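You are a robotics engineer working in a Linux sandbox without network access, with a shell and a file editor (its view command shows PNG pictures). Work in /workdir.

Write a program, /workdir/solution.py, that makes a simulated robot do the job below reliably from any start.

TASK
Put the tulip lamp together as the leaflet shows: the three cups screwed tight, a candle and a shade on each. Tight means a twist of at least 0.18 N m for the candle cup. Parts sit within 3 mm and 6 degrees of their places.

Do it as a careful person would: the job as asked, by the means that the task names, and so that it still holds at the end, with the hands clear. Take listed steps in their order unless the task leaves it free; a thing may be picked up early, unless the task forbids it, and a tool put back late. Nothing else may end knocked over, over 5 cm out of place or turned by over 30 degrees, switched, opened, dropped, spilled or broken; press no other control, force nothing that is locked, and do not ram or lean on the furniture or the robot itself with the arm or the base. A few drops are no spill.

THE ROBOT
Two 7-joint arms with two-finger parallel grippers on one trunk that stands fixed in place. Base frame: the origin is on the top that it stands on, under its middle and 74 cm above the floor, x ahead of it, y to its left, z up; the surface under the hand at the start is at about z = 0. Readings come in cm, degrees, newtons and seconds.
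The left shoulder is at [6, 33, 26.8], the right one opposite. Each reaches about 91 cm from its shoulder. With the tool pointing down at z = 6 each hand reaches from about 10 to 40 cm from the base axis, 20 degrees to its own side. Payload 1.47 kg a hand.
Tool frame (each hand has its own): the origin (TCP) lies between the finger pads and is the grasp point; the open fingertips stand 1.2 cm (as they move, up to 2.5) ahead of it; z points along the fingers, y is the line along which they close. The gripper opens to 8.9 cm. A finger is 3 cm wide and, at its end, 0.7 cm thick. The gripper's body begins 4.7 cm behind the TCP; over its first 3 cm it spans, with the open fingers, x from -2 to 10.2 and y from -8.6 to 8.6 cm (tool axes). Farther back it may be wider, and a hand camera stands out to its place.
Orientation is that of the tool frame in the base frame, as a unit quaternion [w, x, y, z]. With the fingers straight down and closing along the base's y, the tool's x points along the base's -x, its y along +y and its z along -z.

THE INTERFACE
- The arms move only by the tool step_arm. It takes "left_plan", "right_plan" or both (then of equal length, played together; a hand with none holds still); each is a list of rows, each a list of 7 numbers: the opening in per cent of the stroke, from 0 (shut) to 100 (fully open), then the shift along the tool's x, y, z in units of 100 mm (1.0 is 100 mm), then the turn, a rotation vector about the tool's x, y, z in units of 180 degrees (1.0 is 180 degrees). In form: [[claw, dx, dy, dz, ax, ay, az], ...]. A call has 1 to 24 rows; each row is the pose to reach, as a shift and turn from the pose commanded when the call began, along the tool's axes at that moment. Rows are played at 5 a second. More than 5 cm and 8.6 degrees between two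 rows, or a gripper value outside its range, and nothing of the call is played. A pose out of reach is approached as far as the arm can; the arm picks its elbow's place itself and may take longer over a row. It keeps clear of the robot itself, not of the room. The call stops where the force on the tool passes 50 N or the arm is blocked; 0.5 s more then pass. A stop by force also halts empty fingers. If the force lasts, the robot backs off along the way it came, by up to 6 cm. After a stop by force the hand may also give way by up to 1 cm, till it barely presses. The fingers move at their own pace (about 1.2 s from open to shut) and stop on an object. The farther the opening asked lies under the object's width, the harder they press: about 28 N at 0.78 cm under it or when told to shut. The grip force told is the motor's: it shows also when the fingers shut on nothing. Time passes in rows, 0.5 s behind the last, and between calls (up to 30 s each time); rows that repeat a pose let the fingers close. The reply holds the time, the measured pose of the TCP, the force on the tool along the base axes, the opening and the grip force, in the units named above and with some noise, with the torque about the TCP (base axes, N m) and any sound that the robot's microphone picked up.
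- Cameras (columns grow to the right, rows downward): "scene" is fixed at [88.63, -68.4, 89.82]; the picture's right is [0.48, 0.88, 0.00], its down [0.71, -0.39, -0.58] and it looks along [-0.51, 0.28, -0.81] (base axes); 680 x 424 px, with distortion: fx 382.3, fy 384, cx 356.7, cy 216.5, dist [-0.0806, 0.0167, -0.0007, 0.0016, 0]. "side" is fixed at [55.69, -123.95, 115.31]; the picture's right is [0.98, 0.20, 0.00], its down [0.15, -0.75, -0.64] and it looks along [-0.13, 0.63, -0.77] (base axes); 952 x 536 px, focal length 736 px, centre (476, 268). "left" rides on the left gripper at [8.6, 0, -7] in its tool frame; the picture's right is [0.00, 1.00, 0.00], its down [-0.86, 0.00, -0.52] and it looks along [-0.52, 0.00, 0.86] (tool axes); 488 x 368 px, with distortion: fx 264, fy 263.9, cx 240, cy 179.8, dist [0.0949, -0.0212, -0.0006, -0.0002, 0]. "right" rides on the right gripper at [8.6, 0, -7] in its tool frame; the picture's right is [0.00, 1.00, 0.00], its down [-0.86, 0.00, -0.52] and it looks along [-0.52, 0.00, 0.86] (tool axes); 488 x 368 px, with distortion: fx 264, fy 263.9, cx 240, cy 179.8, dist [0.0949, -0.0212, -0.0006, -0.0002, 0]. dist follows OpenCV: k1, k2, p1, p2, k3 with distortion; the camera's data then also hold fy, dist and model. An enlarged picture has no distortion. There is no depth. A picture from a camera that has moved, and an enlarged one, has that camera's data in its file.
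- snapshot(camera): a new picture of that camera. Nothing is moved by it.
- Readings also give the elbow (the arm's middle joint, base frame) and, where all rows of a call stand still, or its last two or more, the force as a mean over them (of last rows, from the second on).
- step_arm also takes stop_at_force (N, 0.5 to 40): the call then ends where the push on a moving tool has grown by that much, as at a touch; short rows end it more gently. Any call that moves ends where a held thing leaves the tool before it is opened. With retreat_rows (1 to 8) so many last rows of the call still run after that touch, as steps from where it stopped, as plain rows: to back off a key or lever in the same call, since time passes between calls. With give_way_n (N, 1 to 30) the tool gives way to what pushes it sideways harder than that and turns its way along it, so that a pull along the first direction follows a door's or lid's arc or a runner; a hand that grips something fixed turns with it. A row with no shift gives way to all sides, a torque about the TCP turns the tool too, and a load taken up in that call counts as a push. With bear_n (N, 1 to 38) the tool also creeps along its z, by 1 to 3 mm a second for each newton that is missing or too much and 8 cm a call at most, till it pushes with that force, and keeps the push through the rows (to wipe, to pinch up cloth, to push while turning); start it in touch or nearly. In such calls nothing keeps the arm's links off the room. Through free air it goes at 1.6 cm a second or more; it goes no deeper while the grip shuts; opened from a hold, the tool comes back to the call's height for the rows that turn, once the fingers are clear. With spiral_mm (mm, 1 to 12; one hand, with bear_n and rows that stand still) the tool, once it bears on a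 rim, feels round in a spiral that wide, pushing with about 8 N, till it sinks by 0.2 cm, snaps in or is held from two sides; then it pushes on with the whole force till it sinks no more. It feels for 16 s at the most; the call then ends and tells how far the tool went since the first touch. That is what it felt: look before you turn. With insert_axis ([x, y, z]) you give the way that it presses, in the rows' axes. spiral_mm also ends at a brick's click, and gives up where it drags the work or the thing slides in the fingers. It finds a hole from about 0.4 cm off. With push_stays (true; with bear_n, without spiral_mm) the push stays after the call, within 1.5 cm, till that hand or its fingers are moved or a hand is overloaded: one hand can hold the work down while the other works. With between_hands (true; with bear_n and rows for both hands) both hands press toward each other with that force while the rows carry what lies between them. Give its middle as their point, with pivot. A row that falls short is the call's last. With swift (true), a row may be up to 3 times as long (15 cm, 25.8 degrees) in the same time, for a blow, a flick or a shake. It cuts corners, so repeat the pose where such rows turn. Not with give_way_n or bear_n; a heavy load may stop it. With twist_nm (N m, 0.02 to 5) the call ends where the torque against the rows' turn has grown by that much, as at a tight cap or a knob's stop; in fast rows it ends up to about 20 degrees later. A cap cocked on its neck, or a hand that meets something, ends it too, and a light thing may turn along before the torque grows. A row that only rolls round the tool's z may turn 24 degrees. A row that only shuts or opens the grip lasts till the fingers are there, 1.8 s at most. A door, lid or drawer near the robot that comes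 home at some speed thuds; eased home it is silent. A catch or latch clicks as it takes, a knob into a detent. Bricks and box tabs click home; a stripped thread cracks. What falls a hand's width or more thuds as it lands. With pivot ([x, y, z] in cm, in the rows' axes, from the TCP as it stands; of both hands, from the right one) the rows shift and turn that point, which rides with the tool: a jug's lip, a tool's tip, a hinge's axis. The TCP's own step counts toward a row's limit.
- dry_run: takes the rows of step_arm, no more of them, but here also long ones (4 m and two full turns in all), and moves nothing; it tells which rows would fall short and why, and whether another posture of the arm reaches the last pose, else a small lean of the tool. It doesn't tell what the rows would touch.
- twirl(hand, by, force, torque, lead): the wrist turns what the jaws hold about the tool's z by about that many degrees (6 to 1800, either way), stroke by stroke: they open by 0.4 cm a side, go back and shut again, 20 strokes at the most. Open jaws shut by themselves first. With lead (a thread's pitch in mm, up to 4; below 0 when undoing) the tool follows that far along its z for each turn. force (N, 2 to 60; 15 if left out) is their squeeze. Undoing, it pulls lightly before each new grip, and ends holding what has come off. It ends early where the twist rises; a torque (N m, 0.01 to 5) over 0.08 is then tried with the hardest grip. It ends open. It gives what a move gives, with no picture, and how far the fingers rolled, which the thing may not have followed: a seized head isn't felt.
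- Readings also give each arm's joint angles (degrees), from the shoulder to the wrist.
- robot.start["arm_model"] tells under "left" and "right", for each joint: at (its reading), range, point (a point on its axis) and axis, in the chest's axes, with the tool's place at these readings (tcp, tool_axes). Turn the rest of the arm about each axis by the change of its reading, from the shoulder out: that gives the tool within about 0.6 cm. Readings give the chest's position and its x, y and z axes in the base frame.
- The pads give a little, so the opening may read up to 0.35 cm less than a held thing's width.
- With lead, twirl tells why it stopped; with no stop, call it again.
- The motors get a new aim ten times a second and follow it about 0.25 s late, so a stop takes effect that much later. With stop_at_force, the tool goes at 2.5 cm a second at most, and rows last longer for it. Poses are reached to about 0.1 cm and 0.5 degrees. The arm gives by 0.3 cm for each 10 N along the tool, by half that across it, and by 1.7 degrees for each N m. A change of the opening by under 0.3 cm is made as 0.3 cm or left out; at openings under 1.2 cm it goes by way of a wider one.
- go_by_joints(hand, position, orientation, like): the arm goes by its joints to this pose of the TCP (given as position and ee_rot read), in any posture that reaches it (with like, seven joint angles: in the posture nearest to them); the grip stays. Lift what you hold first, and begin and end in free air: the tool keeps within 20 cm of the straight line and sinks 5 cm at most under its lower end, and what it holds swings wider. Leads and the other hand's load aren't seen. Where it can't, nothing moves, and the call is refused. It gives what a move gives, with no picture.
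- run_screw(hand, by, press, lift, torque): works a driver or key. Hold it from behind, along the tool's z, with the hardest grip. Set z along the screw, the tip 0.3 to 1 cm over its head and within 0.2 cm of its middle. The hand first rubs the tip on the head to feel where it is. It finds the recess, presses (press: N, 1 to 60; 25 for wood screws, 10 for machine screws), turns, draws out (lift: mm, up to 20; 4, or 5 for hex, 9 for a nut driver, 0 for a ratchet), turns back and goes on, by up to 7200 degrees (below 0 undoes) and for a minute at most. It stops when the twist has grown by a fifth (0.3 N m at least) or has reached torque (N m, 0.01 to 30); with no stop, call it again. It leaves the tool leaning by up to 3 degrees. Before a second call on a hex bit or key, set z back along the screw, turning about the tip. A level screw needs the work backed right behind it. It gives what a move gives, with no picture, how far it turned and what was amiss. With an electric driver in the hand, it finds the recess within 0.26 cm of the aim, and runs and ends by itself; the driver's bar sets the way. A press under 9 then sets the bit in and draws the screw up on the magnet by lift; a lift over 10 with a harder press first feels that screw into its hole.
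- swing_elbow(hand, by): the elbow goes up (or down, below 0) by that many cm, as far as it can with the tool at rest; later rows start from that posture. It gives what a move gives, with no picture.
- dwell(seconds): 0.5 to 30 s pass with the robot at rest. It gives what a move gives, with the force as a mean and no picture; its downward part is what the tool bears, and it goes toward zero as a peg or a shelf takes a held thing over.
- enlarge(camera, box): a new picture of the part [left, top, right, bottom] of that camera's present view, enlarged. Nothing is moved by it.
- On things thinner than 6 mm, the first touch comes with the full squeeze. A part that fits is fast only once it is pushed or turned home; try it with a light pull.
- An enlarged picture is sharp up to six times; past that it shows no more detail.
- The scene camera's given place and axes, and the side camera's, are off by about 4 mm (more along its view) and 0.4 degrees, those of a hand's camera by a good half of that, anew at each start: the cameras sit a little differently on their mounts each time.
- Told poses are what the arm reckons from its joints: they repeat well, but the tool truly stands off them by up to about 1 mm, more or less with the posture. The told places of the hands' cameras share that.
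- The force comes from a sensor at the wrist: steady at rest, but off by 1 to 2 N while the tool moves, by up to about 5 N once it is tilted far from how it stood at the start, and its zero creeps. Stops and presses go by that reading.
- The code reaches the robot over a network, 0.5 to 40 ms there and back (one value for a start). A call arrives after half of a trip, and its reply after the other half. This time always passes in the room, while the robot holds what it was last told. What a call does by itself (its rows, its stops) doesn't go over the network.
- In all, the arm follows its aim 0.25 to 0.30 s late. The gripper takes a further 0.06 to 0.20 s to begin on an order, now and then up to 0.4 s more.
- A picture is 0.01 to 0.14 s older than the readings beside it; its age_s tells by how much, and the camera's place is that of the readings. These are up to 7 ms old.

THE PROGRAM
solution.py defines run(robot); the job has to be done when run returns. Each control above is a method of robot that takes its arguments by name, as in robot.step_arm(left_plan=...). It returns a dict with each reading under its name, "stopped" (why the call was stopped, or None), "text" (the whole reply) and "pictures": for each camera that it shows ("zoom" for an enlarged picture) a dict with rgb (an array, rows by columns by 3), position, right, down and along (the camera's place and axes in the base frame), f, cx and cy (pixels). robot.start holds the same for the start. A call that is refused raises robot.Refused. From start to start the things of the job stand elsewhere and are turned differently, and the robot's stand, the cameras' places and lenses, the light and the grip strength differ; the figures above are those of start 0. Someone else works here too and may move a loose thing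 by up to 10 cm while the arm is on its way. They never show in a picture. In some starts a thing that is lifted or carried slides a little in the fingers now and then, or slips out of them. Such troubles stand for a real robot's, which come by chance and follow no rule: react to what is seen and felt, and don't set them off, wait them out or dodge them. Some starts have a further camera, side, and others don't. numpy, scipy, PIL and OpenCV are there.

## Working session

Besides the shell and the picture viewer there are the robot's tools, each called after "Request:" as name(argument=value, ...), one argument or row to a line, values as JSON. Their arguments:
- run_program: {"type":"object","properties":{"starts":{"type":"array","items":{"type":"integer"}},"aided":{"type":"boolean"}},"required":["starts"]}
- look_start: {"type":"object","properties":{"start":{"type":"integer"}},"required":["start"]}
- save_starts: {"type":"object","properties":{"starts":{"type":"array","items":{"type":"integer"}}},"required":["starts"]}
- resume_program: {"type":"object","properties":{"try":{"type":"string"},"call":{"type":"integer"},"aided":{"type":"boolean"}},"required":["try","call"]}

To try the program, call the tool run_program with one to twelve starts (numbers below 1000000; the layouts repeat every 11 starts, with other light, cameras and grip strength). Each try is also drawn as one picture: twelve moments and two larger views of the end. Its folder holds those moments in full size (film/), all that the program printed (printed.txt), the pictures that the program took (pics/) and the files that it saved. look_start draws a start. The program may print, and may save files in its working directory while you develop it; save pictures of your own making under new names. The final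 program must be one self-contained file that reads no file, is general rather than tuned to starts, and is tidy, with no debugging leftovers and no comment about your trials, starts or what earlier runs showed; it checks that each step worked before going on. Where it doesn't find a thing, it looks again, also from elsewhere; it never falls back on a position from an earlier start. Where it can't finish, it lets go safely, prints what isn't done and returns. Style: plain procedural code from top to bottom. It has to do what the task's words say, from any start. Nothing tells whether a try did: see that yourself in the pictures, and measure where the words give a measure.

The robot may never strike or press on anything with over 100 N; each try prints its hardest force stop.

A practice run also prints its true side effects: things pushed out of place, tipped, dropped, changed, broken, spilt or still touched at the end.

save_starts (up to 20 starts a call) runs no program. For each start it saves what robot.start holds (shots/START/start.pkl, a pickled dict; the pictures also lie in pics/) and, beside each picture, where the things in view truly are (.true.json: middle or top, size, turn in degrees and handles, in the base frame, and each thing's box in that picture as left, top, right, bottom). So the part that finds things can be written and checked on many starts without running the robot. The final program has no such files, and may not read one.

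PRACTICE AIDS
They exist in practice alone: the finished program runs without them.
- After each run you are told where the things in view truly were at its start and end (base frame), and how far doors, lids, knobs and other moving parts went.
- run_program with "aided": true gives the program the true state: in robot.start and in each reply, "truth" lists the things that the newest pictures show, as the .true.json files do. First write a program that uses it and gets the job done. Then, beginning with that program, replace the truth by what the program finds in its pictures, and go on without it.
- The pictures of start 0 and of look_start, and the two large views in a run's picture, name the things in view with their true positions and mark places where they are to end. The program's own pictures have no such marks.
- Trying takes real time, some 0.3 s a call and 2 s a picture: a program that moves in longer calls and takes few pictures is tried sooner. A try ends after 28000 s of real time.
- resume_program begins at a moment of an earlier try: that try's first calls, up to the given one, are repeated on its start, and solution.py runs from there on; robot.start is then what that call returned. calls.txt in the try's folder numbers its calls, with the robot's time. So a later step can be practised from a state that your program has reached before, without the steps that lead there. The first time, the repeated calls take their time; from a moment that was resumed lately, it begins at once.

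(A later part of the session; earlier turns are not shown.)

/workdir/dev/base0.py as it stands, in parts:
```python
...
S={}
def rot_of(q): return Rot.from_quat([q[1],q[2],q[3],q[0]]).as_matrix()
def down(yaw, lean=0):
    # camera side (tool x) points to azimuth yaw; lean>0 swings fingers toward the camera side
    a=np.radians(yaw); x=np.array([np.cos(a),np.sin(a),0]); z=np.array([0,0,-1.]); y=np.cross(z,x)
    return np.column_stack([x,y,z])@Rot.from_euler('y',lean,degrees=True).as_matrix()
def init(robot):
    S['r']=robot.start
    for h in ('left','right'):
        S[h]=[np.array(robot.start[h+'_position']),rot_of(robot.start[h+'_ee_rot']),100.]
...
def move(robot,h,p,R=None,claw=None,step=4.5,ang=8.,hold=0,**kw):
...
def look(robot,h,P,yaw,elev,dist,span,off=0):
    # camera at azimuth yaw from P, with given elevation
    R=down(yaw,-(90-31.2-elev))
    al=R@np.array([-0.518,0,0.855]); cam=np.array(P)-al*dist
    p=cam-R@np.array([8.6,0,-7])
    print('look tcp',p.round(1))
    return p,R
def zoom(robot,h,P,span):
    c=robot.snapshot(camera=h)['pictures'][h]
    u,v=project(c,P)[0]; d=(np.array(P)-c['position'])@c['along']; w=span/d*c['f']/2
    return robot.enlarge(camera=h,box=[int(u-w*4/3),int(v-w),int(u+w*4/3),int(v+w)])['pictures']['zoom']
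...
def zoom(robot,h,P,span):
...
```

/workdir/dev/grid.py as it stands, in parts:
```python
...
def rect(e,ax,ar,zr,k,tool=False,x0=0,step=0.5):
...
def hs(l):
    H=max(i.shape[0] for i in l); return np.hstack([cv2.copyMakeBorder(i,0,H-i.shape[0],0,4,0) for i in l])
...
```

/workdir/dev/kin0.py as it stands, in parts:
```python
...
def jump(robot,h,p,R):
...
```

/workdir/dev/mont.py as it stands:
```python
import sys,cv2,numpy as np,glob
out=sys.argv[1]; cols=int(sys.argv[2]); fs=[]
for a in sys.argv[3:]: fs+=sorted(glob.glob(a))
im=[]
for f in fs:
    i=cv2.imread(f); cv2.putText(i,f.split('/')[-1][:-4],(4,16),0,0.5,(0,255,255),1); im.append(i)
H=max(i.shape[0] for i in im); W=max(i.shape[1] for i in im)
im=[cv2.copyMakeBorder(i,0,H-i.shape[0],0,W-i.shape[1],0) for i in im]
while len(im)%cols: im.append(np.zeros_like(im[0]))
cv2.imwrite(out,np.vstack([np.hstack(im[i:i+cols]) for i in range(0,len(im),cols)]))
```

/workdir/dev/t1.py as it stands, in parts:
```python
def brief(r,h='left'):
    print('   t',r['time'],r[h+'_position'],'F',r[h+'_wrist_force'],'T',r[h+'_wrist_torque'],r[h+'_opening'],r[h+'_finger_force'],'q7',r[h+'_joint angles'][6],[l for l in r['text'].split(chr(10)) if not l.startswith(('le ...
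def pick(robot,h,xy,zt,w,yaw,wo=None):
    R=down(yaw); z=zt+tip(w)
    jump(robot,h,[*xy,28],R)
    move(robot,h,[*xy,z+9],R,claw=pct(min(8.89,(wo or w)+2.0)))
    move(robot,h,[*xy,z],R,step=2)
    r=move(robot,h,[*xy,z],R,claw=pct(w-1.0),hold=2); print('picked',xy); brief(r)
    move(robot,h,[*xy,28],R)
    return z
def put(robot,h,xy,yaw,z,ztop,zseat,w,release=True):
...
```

View /workdir/m1.png

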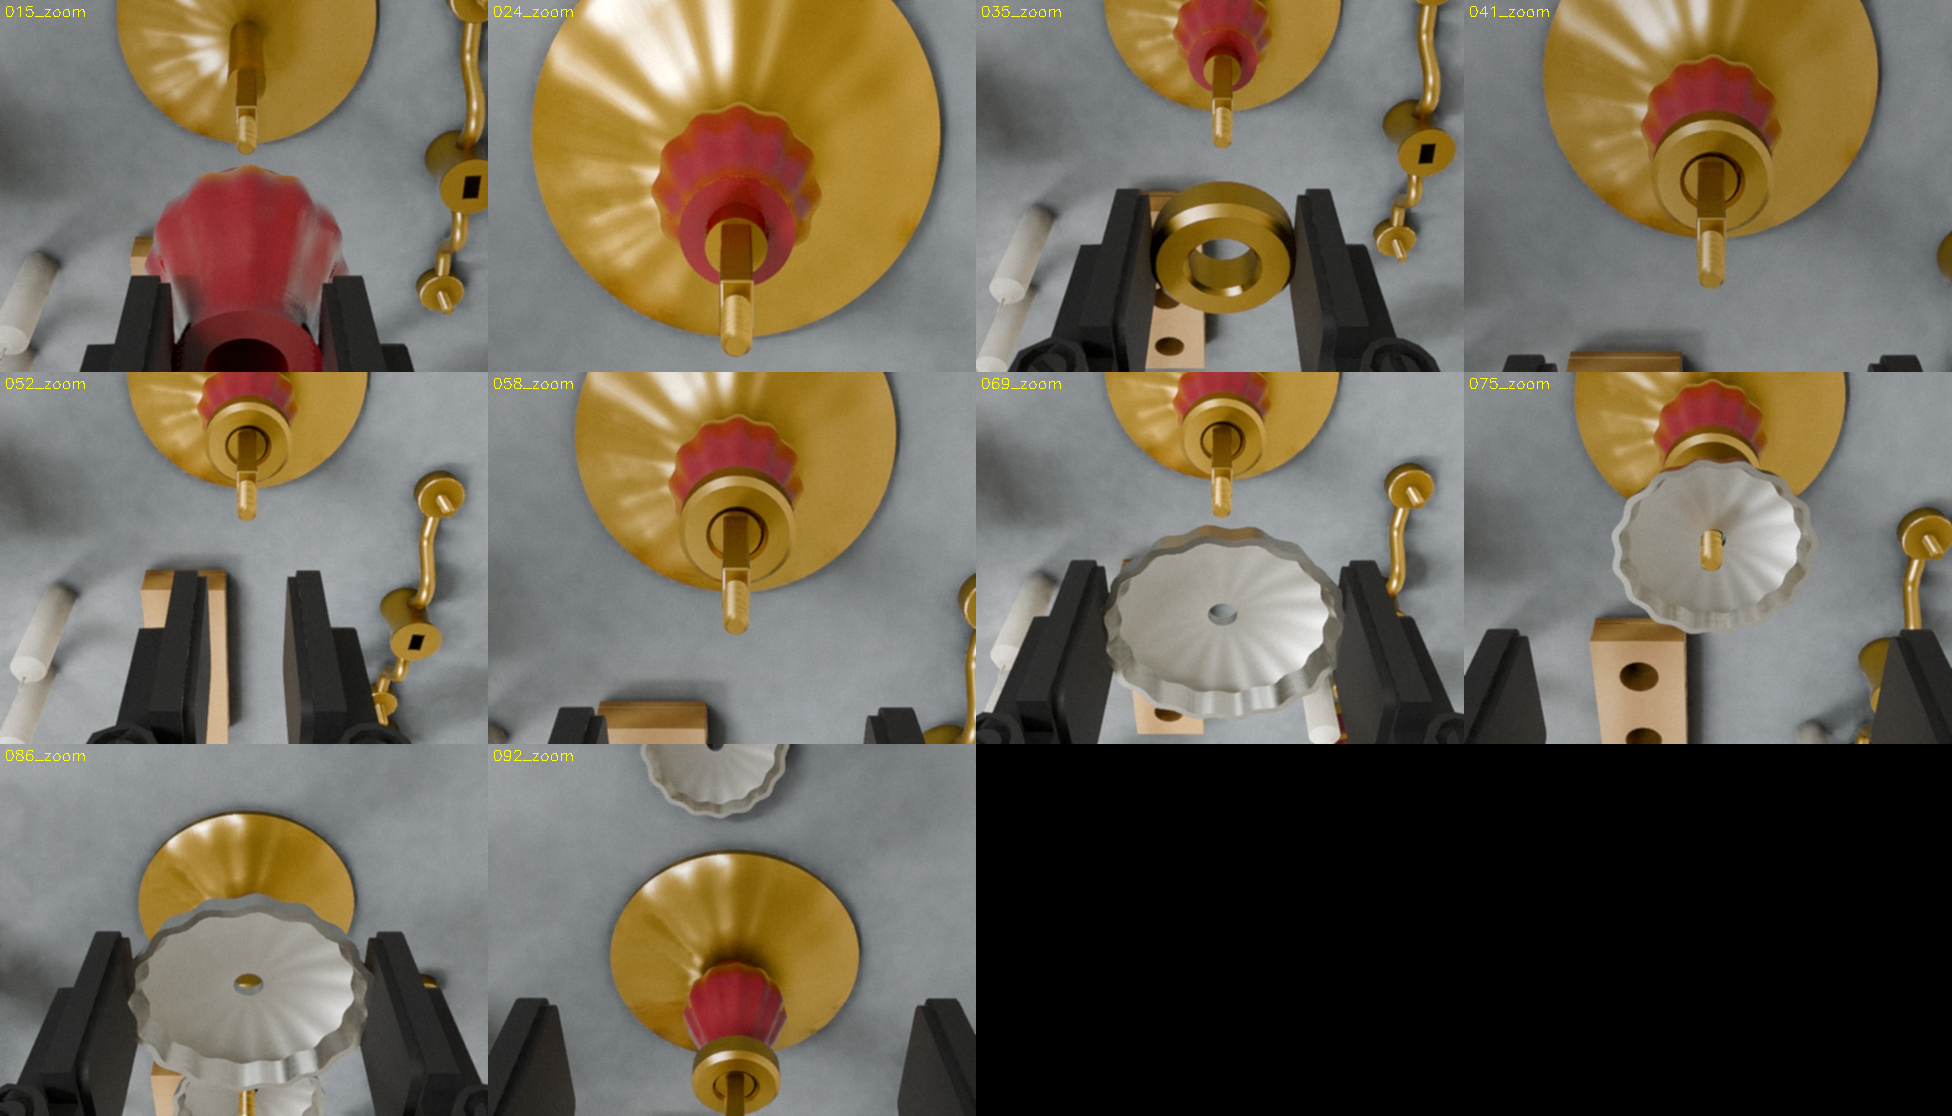

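```bash
cd /workdir; sed -n 40,48p runs/008_start10/calls.txt; sed -i "s/^            print('   ',r\['stopped'\].*/            if S.get('v',1) or not r['stopped']: print('   ',r['stopped'],[l for l in r['text'].split(chr(10)) if 'reach' in l])/" dev/base0.py; cat dev/base0.py dev/kin0.py dev/t1.py - > solution.py <<'EOF'
def run(robot):
    print([k for k in robot.start])
    st=pickle.load(open('/workdir/shots/10/start.pkl','rb')) if False else None
    init(robot); S['v']=0
    S['model']=MODEL; S['chest']=np.array([0.01,0,26.83])
    h='left'; S[h][2]=60
    robot.start['pictures']={h:robot.snapshot(camera=h)['pictures'][h]}
    def where():
        t=robot.snapshot(camera='scene')['truth']
        t=t['things'] if isinstance(t,dict) else t
        return [x for x in t if x['name']=='brass branch'][0]
    print(where())
    jump(robot,h,[38.3,15.5,28],down(48)); print(where())
    move(robot,h,[38.3,15.5,12],down(48)); b=where(); print(b)
    move(robot,h,[38.3,15.5,28],down(48)); b=where(); print(b)
    z=pick(robot,h,b['centre'][:2],0.8,2.7,b['yaw']+180); put(robot,h,L,45,z,13.4,8.4,2.7)
    for xy,k in (((34.9,49.9),0),((57.4,56.1),1)):
        z=pick(robot,h,xy,0.25,5.4,45); put(robot,h,L+k*8.5*U,45,z,13.4 if k==0 else 11,11.8 if k==0 else 9.4,5.4)
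    z=pick(robot,h,(62,44),1.4,4.2,20); put(robot,h,L,45,z,13.4,12,4.2,False)
    for i in range(3):
        r=robot.twirl(hand=h,by=1800,lead=1.0,torque=0.25); brief(r); print(r[h+'_position'][2]-z)
EOF
python3 -c "
import pickle;print('MODEL=',pickle.load(open('shots/10/start.pkl','rb'))['arm_model'])" | tee dev/model10.py >> solution.py
```

```text
40 65.3 s step_arm
41 65.3 s enlarge
42 66.1 s step_arm
43 69.6 s step_arm
44 71.4 s step_arm
45 72.5 s step_arm
46 72.5 s enlarge
47 73.5 s step_arm
48 75.1 s go_by_joints
```

Request:
resume_program(
  try="008_start10",
  call=37,
  aided=true,
)

```text
start 10: the program ran to its end; ended at 235 s after 63 calls; force stops 0; side effects: none; picture: runs/009_start10/film.png
truly, at the start (base frame, cm): red stem middle [27.2, -8.4, 2.6], turned -122.0 degrees; brass collar middle [41.8, 54.0, 0.6], turned 164.0 degrees; brass branch middle [38.3, 15.5, 1.7], turned -132.0 degrees; drip dish middle [34.9, 49.9, 0.6], turned 75.0 degrees; white candle middle [17.2, 26.6, 3.5], turned -40.0 degrees; tulip shade middle [22.2, 40.1, 4.3], turned -98.0 degrees; drip dish middle [57.4, 56.1, 0.6], turned 108.0 degrees; white candle middle [25.3, 8.7, 3.5], turned -64.0 degrees; tulip shade middle [23.0, 1.6, 4.3], turned -30.0 degrees; drip dish middle [73.4, 49.0, 0.6], turned 24.0 degrees; white candle middle [10.8, 23.5, 3.5], turned 83.0 degrees; tulip shade middle [3.9, 9.8, 4.3], turned 141.0 degrees; candle cup middle [45.4, 44.0, 1.8], turned -94.0 degrees; candle cup middle [62.0, 44.0, 1.8], turned -55.0 degrees; candle cup middle [48.3, 36.1, 1.8], turned -45.0 degrees; lamp leaflet middle [62.1, 6.2, 13.3], turned -121.0 degrees
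truly, at the end (base frame, cm): red stem middle [35.5, 28.0, 4.6], turned -47.0 degrees; brass collar middle [35.6, 28.1, 7.8], turned 164.0 degrees; brass branch middle [35.5, 28.1, 10.1], turned -136.0 degrees; drip dish middle [35.5, 28.0, 12.4], turned 76.0 degrees; white candle middle [17.2, 26.6, 3.5], turned -40.0 degrees; tulip shade middle [22.2, 40.1, 4.3], turned -98.0 degrees; drip dish middle [41.6, 34.1, 10.0], turned 108.0 degrees; white candle middle [25.3, 8.7, 3.5], turned -64.0 degrees; tulip shade middle [23.0, 1.6, 4.3], turned -30.0 degrees; drip dish middle [73.4, 49.0, 0.6], turned 24.0 degrees; white candle middle [10.8, 23.5, 3.5], turned 83.0 degrees; tulip shade middle [3.9, 9.8, 4.3], turned 141.0 degrees; candle cup middle [45.4, 44.0, 1.8], turned -94.0 degrees; candle cup middle [35.6, 28.1, 14.0], turned -69.0 degrees; candle cup middle [48.3, 36.1, 1.8], turned -45.0 degrees; lamp foot middle [35.6, 28.1, 6.7], turned -135.0 degrees
 [0.0, 3.4]}
{'name': 'brass branch', 'centre': [32.2, 10.4, 1.7], 'size': [19.6, 2.7, 3.4], 'yaw': -139.0, 'tilt': 0, 'foot_top_z': [0.0, 3.4]}
{'name': 'brass branch', 'centre': [32.2, 10.4, 1.7], 'size': [19.6, 2.7, 3.4], 'yaw': -139.0, 'tilt': 0, 'foot_top_z': [0.0, 3.4]}
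{'name': 'brass branch', 'centre': [32.2, 10.4, 1.7], 'size': [19.6, 2.7, 3.4], 'yaw': -139.0, 'tilt': 0, 'foot_top_z': [0.0, 3.4]}
picked [32.2, 10.4]
   t 71.3 [32.19, 10.42, 3.25] F [0.3, -0.6, 0.3] T [0.11, -0.09, -0.02] 2.69 26.1 q7 82.5 []
   t 80.2 [35.53, 28.12, 11.62] F [0.2, -0.2, -2.3] T [-0.02, 0.02, 0.0] 2.69 26.1 q7 53.4 ["stopped in row 15 (left hand): the force on the tool changed by as much as was asked; the commanded pose now lies on the row's line, as far along as the tool got"]
bottom at 8.34256334981421 want 8.4
picked (34.9, 49.9)
   t 90.1 [34.9, 49.87, 2.45] F [0.0, -0.2, 0.7] T [-0.01, 0.03, 0.01] 5.44 26.1 q7 14.6 []
   t 97.2 [35.63, 28.13, 14.2] F [-0.3, 0.1, 0.8] T [-0.02, 0.0, 0.0] 5.44 25.9 q7 53.5 ["stopped in row 7 (left hand): the force on the tool changed by as much as was asked; the commanded pose now lies on the row's line, as far along as the tool got"]
bottom at 11.757405177426278 want 11.8
picked (57.4, 56.1)
   t 108.8 [57.41, 56.15, 2.43] F [0.0, -0.1, 0.6] T [0.01, 0.04, 0.0] 5.52 27.3 q7 19.9 []
   t 116.4 [41.62, 34.14, 11.56] F [-0.3, 0.0, 1.9] T [-0.03, 0.03, 0.0] 5.52 27.0 q7 42.9 []
bottom at 9.11740517742628 want 9.4
picked (62, 44)
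   t 126.8 [61.96, 43.98, 3.76] F [-0.1, -0.5, 0.3] T [0.03, 0.05, 0.0] 4.03 23.6 q7 8.8 []
   t 134.1 [35.55, 28.08, 16.19] F [-0.5, -0.8, 0.0] T [-0.06, 0.07, 0.0] 4.03 23.9 q7 53.8 ["stopped in row 6 (left hand): the force on the tool changed by as much as was asked; the commanded pose now lies on the row's line, as far along as the tool got"]
bottom at 12.426840811937847 want 12
   t 209.5 [35.51, 28.06, 15.79] F [0.0, -0.1, 0.2] T [0.0, 0.0, 0.0] 6.11 0.1 q7 -87.5 ['fingers rolled: 1108.0', 'strokes: 8', 'stopped: the twist at the wrist rose to the torque asked for']
12.026840811937845
   t 222.6 [35.52, 28.08, 15.78] F [0.0, -0.2, 0.3] T [0.03, 0.01, 0.0] 6.11 0.1 q7 -88.0 ['fingers rolled: 0.0', 'strokes: 2', 'stopped: the twist at the wrist rose to the torque asked for']
12.016840811937845
   t 235.4 [35.52, 28.12, 15.79] F [-0.2, 0.0, 0.1] T [-0.01, -0.03, 0.0] 6.11 0.0 q7 -89.1 ['fingers rolled: 0.0', 'strokes: 2', 'stopped: the twist at the wrist rose to the torque asked for']
12.026840811937845
```

```bash
cd /workdir; ls . dev runs; tail -8 runs/009_start10/calls.txt; python3 dev/mont.py m1.png 4 'runs/009_start10/pics/*zoom.png'
```

```text
.:
dev
m1.png
m2.png
pics
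runs
shots
solution.py
start0

dev:
base0.py
grid.py
kin0.py
model10.py
mont.py
ortho.py
parts1.pkl
parts2.pkl
t1.py

runs:
002_start10
003_start10
004_start10
005_start10
006_start10
007_start10
008_start10
009_start10
93 130.6 s go_by_joints
94 131.7 s step_arm
95 131.7 s enlarge
96 132.4 s step_arm
97 134.1 s step_arm
98 209.5 s twirl
99 222.6 s twirl
100 235.4 s twirl
```

View /workdir/m1.png

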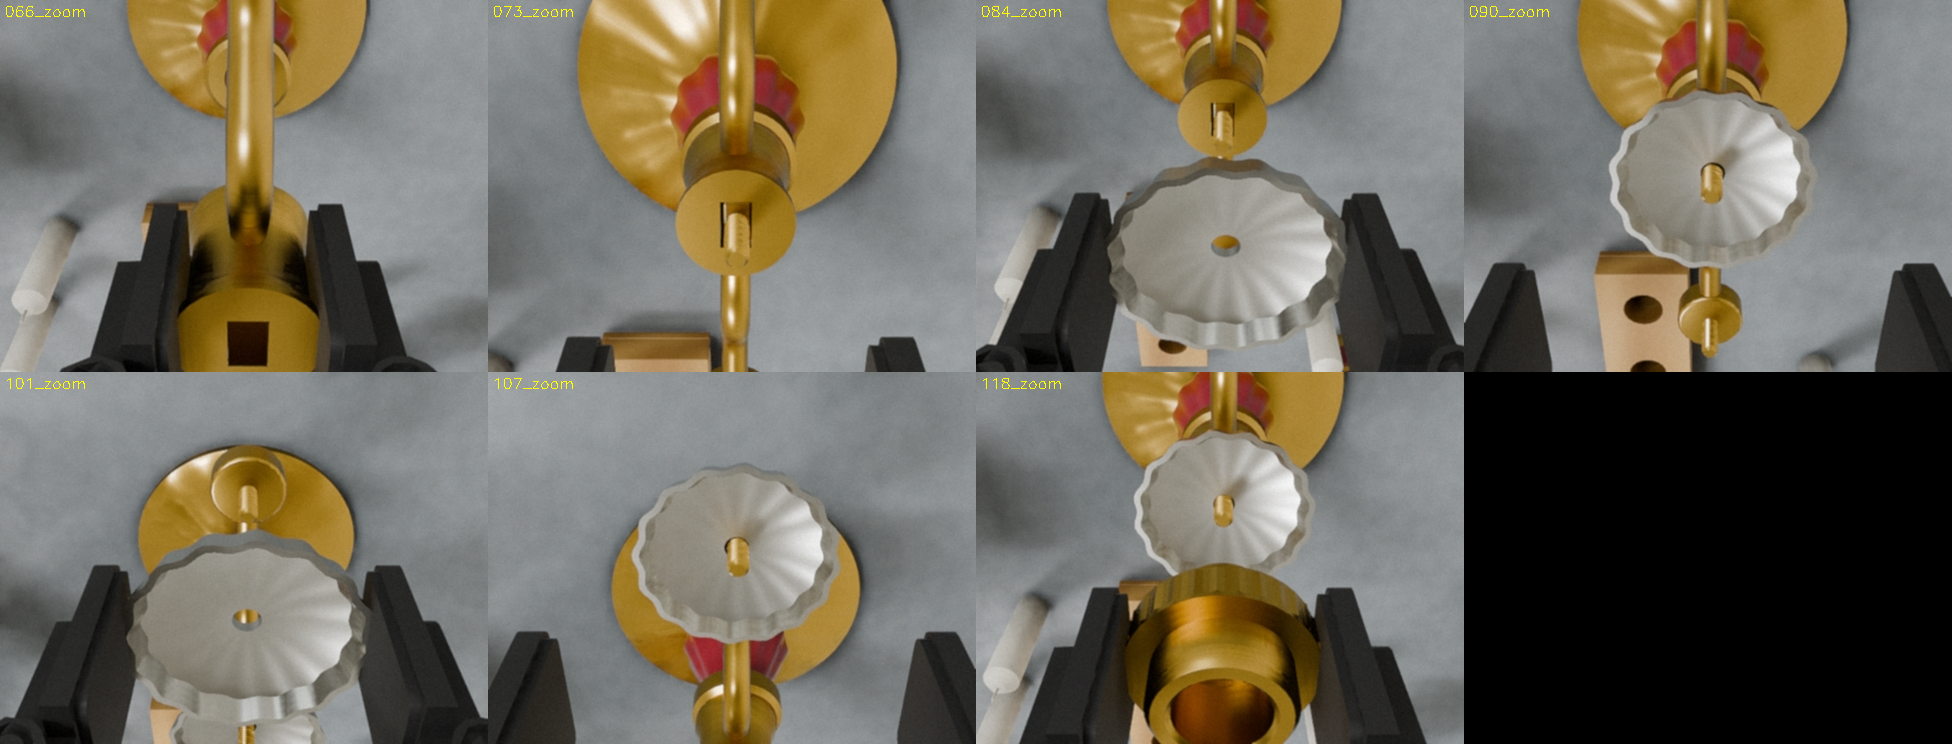

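```bash
cd /workdir; cat dev/base0.py dev/kin0.py dev/t1.py dev/model10.py - > solution.py <<'EOF'
def run(robot):
    init(robot); S['v']=0
    S['model']=MODEL; S['chest']=np.array([0.01,0,26.83])
    h='left'; S[h][2]=70
    robot.start['pictures']={h:robot.snapshot(camera=h)['pictures'][h]}
    def tr(*names):
        t=robot.snapshot(camera='scene')['truth']
        t=t['things'] if isinstance(t,dict) else t
        print('   TRUE',[(x['name'],x['centre'],x['yaw'],x['tilt']) for x in t if x['centre'][2]>5 and 'leaf' not in x['name'] and any(n in x['name'] for n in names)])
    move(robot,h,[*L,28])
    z=pick(robot,h,(45.4,44),1.4,4.2,120); put(robot,h,L+8.5*U,45,z,11,9.6,4.2,False); tr('cup','branch','dish')
    r=robot.twirl(hand=h,by=1800,lead=1.0,torque=0.25); brief(r); print(r[h+'_position'][2]-z); tr('cup','branch','dish','foot')
    S[h]=[np.array(r[h+'_position']),rot_of(r[h+'_ee_rot']),70]; S['r']=r
    brief(move(robot,h,S[h][0],claw=0,hold=2))
    for i in range(7):
        brief(move(robot,h,S[h][0],S[h][1]@Rot.from_euler('z',1.5,degrees=True).as_matrix(),hold=2))
    tr('cup','branch','dish','foot')
    move(robot,h,S[h][0],claw=70,hold=1)
    move(robot,h,[*(L+8.5*U),28])
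    z=pick(robot,h,(25.3,8.7),4.0,1.9,-20); put(robot,h,L,45,z,15.8,13.4,1.9); tr('white')
    z=pick(robot,h,(23.0,1.6),4.3,5.7,0)
    move(robot,h,[23,1.6,33]); jump(robot,h,[*L,33],down(45))
    zoom(robot,h,[*L,25],16)
    move(robot,h,[*L,16.3+z],step=2)
    r=move(robot,h,[*L,14.2+z],step=.4,stop_at_force=5); brief(r); print(r[h+'_position'][2]-z); tr('shade')
    move(robot,h,S[h][0],claw=85,hold=2); move(robot,h,[*L,33]); tr('shade','white')
    for P in ([*L,14],[*(L+8.5*U),11]):
        p,R=look(robot,h,P,150,12,24,0); 
        p,R=look(robot,h,P,100,20,26,0); jump(robot,h,p+[0,0,6],R); move(robot,h,p); zoom(robot,h,P,7)
EOF
```

```text
(no output)
```

Request:
resume_program(
  try="009_start10",
  call=98,
  aided=true,
)

```text
start 10: the program ran to its end; ended at 359 s after 62 calls; force stops 0; side effects: none; picture: runs/010_start10/film.png
truly, at the start (base frame, cm): red stem middle [27.2, -8.4, 2.6], turned -122.0 degrees; brass collar middle [41.8, 54.0, 0.6], turned 164.0 degrees; brass branch middle [38.3, 15.5, 1.7], turned -132.0 degrees; drip dish middle [34.9, 49.9, 0.6], turned 75.0 degrees; white candle middle [17.2, 26.6, 3.5], turned -40.0 degrees; tulip shade middle [22.2, 40.1, 4.3], turned -98.0 degrees; drip dish middle [57.4, 56.1, 0.6], turned 108.0 degrees; white candle middle [25.3, 8.7, 3.5], turned -64.0 degrees; tulip shade middle [23.0, 1.6, 4.3], turned -30.0 degrees; drip dish middle [73.4, 49.0, 0.6], turned 24.0 degrees; white candle middle [10.8, 23.5, 3.5], turned 83.0 degrees; tulip shade middle [3.9, 9.8, 4.3], turned 141.0 degrees; candle cup middle [45.4, 44.0, 1.8], turned -94.0 degrees; candle cup middle [62.0, 44.0, 1.8], turned -55.0 degrees; candle cup middle [48.3, 36.1, 1.8], turned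 -45.0 degrees; lamp leaflet middle [62.1, 6.2, 13.3], turned -121.0 degrees
truly, at the end (base frame, cm): red stem middle [35.5, 28.2, 4.6], turned -47.0 degrees; brass collar middle [35.6, 28.2, 7.8], turned 164.0 degrees; brass branch middle [35.5, 28.2, 10.1], turned -135.0 degrees; drip dish middle [35.5, 28.2, 12.4], turned 76.0 degrees; white candle middle [17.2, 26.6, 3.5], turned -40.0 degrees; tulip shade middle [22.2, 40.1, 4.3], turned -98.0 degrees; drip dish middle [41.5, 34.2, 10.0], turned 108.0 degrees; tulip shade middle [35.6, 28.2, 18.8], turned 11.0 degrees; drip dish middle [73.4, 49.0, 0.6], turned 24.0 degrees; white candle middle [10.8, 23.5, 3.5], turned 83.0 degrees; tulip shade middle [3.9, 9.8, 4.3], turned 141.0 degrees; candle cup middle [41.5, 34.2, 11.6], turned 159.0 degrees; candle cup middle [35.5, 28.2, 14.0], turned -66.0 degrees; candle cup middle [48.3, 36.1, 1.8], turned -45.0 degrees; lamp foot middle [35.5, 28.2, 6.7], turned -135.0 degrees; candle block middle [19.1, 17.0, 1.1], turned -135.0 degrees
4.0, 0)]
   t 303.7 [41.4, 34.23, 13.25] F [0.1, -0.2, 0.0] T [-0.03, -0.01, 0.04] 4.03 27.3 q7 -83.5 []
   t 304.9 [41.41, 34.24, 13.25] F [-0.1, -0.8, 0.0] T [-0.01, -0.01, 0.56] 4.03 27.6 q7 -84.0 []
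   t 306.0 [41.42, 34.24, 13.25] F [-0.2, -0.4, 0.2] T [0.0, -0.02, 0.58] 4.08 27.8 q7 -85.5 []
   t 307.2 [41.44, 34.23, 13.25] F [0.1, -1.0, 0.2] T [-0.03, -0.07, 0.65] 4.08 27.7 q7 -87.0 []
   t 308.4 [41.46, 34.22, 13.25] F [0.6, -1.0, 0.1] T [-0.06, -0.06, 0.71] 4.08 27.5 q7 -88.5 []
   t 309.5 [41.47, 34.25, 13.23] F [3.3, -1.3, 0.1] T [-0.01, -0.01, 0.65] 4.08 27.9 q7 -89.9 []
   t 310.6 [41.49, 34.26, 13.22] F [3.6, -1.2, 0.1] T [0.03, -0.04, 0.63] 4.13 27.9 q7 -91.3 []
   t 311.8 [41.5, 34.27, 13.22] F [3.6, -1.3, -0.2] T [0.03, 0.02, 0.63] 4.13 27.3 q7 -92.7 []
   TRUE [('brass branch', [35.5, 28.2, 10.1], -135.0, 0), ('drip dish', [35.5, 28.2, 12.4], 76.0, 0), ('drip dish', [41.5, 34.2, 10.0], 108.0, 0), ('candle cup', [41.5, 34.2, 11.6], 159.0, 0), ('candle cup', [35.5, 28.2, 14.0], -66.0, 0), ('lamp foot', [35.5, 28.2, 6.7], -135.0, 0)]
picked (25.3, 8.7)
   t 322.8 [25.22, 8.68, 6.54] F [-0.1, -0.1, 0.3] T [0.01, 0.0, 0.01] 1.92 24.9 q7 30.9 []
   t 329.4 [35.58, 28.02, 22.2] F [-0.2, 0.4, 0.3] T [0.01, 0.02, 0.01] 1.92 24.8 q7 53.7 ["stopped in row 4 (left hand): the force on the tool changed by as much as was asked; the commanded pose now lies on the row's line, as far along as the tool got"]
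bottom at 15.704241118921665 want 13.4
   t 333.8 [35.57, 28.14, 20.49] F [-0.4, 0.4, 0.8] T [-0.05, 0.01, 0.01] 1.92 25.5 q7 53.8 ['the left tool went since the first touch: [-0.04, 0.11, -1.72]', 'stopped in row 1 (left hand): it sank and bears again, or is held from two sides; the commanded pose is now the measured one']
bottom at 13.994241118921664 want 13.4
   TRUE [('white candle', [35.5, 28.2, 17.5], 1.0, 0)]
picked (23.0, 1.6)
   t 343.4 [23.01, 1.51, 6.47] F [-0.2, 0.2, 0.3] T [-0.03, -0.05, 0.01] 5.52 21.0 q7 61.3 []
   t 351.0 [35.56, 28.11, 21.86] F [-1.0, 2.5, -0.9] T [0.13, 0.03, 0.01] 5.52 19.9 q7 54.5 ["stopped in row 5 (left hand): the force on the tool changed by as much as was asked; the commanded pose now lies on the row's line, as far along as the tool got"]
15.421855724505583
   TRUE [('tulip shade', [35.5, 28.1, 19.7], 15.0, 0)]
   TRUE [('white candle', [35.5, 28.2, 17.5], 1.0, 0), ('tulip shade', [35.6, 28.2, 18.8], 11.0, 0)]
look tcp [24.8 34.3 20.5]
look tcp [33.3 41.2 22.8]
look tcp [30.8 40.3 17.5]
look tcp [39.3 47.2 19.8]
```

```bash
cd /workdir; d=$(ls -d runs/* | tail -1); cut -c1-330 $d/printed.txt | head -24; python3 dev/mont.py m1.png 4 "$d/pics/*zoom.png"
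```

```text
picked (45.4, 44)
   t 219.8 [45.38, 43.98, 3.76] F [0.0, 0.0, 0.2] T [-0.02, 0.02, 0.0] 4.19 25.7 q7 104.2 []
   t 227.1 [41.57, 34.07, 13.79] F [-0.1, -0.3, 0.7] T [0.0, 0.05, 0.0] 4.19 25.7 q7 43.4 ["stopped in row 6 (left hand): the force on the tool changed by as much as was asked; the commanded pose now lies on the row's line, as far along as the tool got"]
bottom at 10.026840811937845 want 9.6
   TRUE [('brass branch', [35.5, 28.1, 10.1], -135.0, 0), ('drip dish', [35.5, 28.0, 12.4], 76.0, 0), ('drip dish', [41.6, 34.1, 10.0], 108.0, 0), ('candle cup', [41.6, 34.0, 11.9], -169.0, 0), ('candle cup', [35.6, 28.1, 14.0], -67.0, 0)]
   t 302.0 [41.41, 34.23, 13.25] F [0.0, 0.0, -0.1] T [-0.01, 0.0, 0.01] 6.32 0.0 q7 -83.6 ['fingers rolled: 1088.0', 'strokes: 8', 'stopped: the twist at the wrist rose to the torque asked for']
9.486840811937846
   TRUE [('brass branch', [35.5, 28.2, 10.1], -134.0, 0), ('drip dish', [35.5, 28.2, 12.4], 77.0, 0), ('drip dish', [41.4, 34.3, 10.0], 109.0, 0), ('candle cup', [41.5, 34.3, 11.6], 165.0, 0), ('candle cup', [35.6, 28.2, 14.0], -66.0, 0), ('lamp foot', [35.6, 28.2, 6.7], -134.0, 0)]
   t 303.7 [41.4, 34.23, 13.25] F [0.1, -0.2, 0.0] T [-0.03, -0.01, 0.04] 4.03 27.3 q7 -83.5 []
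   t 304.9 [41.41, 34.24, 13.25] F [-0.1, -0.8, 0.0] T [-0.01, -0.01, 0.56] 4.03 27.6 q7 -84.0 []
   t 306.0 [41.42, 34.24, 13.25] F [-0.2, -0.4, 0.2] T [0.0, -0.02, 0.58] 4.08 27.8 q7 -85.5 []
   t 307.2 [41.44, 34.23, 13.25] F [0.1, -1.0, 0.2] T [-0.03, -0.07, 0.65] 4.08 27.7 q7 -87.0 []
   t 308.4 [41.46, 34.22, 13.25] F [0.6, -1.0, 0.1] T [-0.06, -0.06, 0.71] 4.08 27.5 q7 -88.5 []
   t 309.5 [41.47, 34.25, 13.23] F [3.3, -1.3, 0.1] T [-0.01, -0.01, 0.65] 4.08 27.9 q7 -89.9 []
   t 310.6 [41.49, 34.26, 13.22] F [3.6, -1.2, 0.1] T [0.03, -0.04, 0.63] 4.13 27.9 q7 -91.3 []
   t 311.8 [41.5, 34.27, 13.22] F [3.6, -1.3, -0.2] T [0.03, 0.02, 0.63] 4.13 27.3 q7 -92.7 []
   TRUE [('brass branch', [35.5, 28.2, 10.1], -135.0, 0), ('drip dish', [35.5, 28.2, 12.4], 76.0, 0), ('drip dish', [41.5, 34.2, 10.0], 108.0, 0), ('candle cup', [41.5, 34.2, 11.6], 159.0, 0), ('candle cup', [35.5, 28.2, 14.0], -66.0, 0), ('lamp foot', [35.5, 28.2, 6.7], -135.0, 0)]
picked (25.3, 8.7)
   t 322.8 [25.22, 8.68, 6.54] F [-0.1, -0.1, 0.3] T [0.01, 0.0, 0.01] 1.92 24.9 q7 30.9 []
   t 329.4 [35.58, 28.02, 22.2] F [-0.2, 0.4, 0.3] T [0.01, 0.02, 0.01] 1.92 24.8 q7 53.7 ["stopped in row 4 (left hand): the force on the tool changed by as much as was asked; the commanded pose now lies on the row's line, as far along as the tool got"]
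bottom at 15.704241118921665 want 13.4
   t 333.8 [35.57, 28.14, 20.49] F [-0.4, 0.4, 0.8] T [-0.05, 0.01, 0.01] 1.92 25.5 q7 53.8 ['the left tool went since the first touch: [-0.04, 0.11, -1.72]', 'stopped in row 1 (left hand): it sank and bears again, or is held from two sides; the commanded pose is now the measured one']
bottom at 13.994241118921664 want 13.4
   TRUE [('white candle', [35.5, 28.2, 17.5], 1.0, 0)]
```

View /workdir/m1.png

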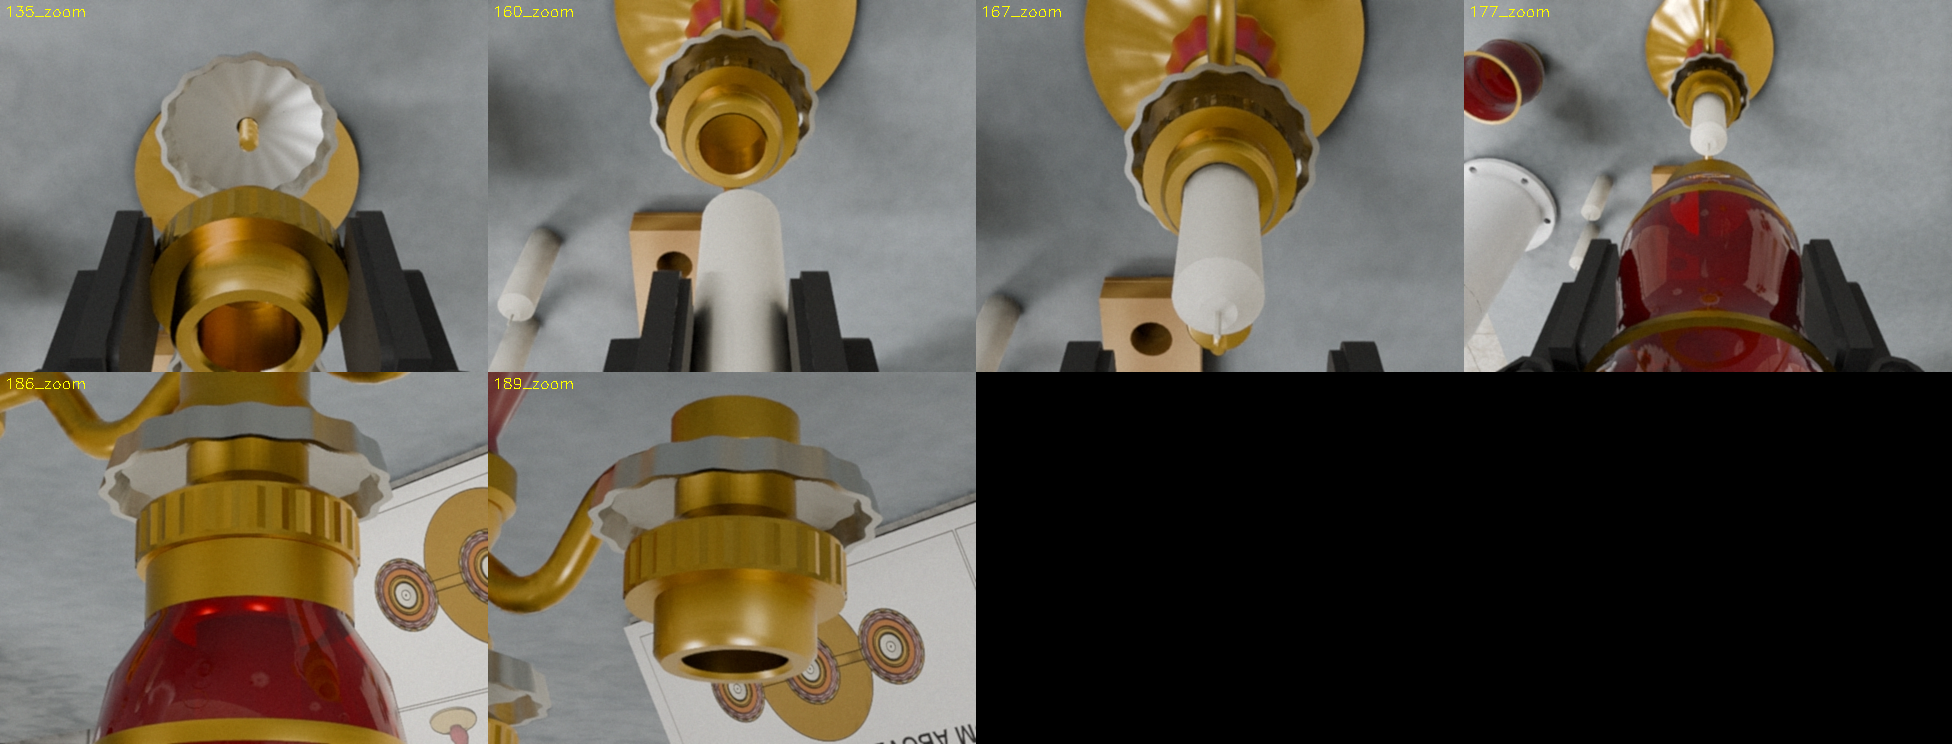

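```bash
cd /workdir
python3 - <<'EOF'
import sys; sys.path.insert(0,'dev')
from grid import *
import json
def rect2(c,P0,ar,zr,k,d=None):
    P0=np.array(P0,float)
    if d is None:
        d=np.cross(P0-c['position'],[0,0,1.]); d/=np.linalg.norm(d)
    R=np.column_stack([d,np.cross([0,0,-1.],d),[0,0,-1.]])
    from scipy.spatial.transform import Rotation as Rot
    return rect((c,P0,np.roll(Rot.from_matrix(R).as_quat(),1),0),0,ar,zr,k,True,step=1 if k>20 else 2)
L=lambda n,c:pickle.load(open(f'shots/{n}/start.pkl','rb'))['pictures'][c]
def J(f):
    c={k:np.array(v) if isinstance(v,list) else v for k,v in json.load(open(f+'.json')).items()}; c['rgb']=cv2.imread(f+'.png')[:,:,::-1].copy(); return c
X=np.array([1.,0,0]); Y=np.array([0,1.,0])
ims=[rect2(L(1,'side'),[0,0,0],(-16,10),(-4,40),14,X),rect2(L(1,'scene'),[0,0,0],(-12,12),(-4,40),14),rect2(L(8,'scene'),[6,-33,0],(-12,12),(-4,40),14),rect2(L(1,'scene'),[6,-33,0],(-12,12),(-4,40),14),rect2(J('runs/002_start10/pics/006_zoom'),[35.6,28.1,0],(-7,7),(-4,15),32)]
cv2.imwrite('m1.png',hs(ims)[:,:,::-1])
EOF
```

```text
(no output)
```

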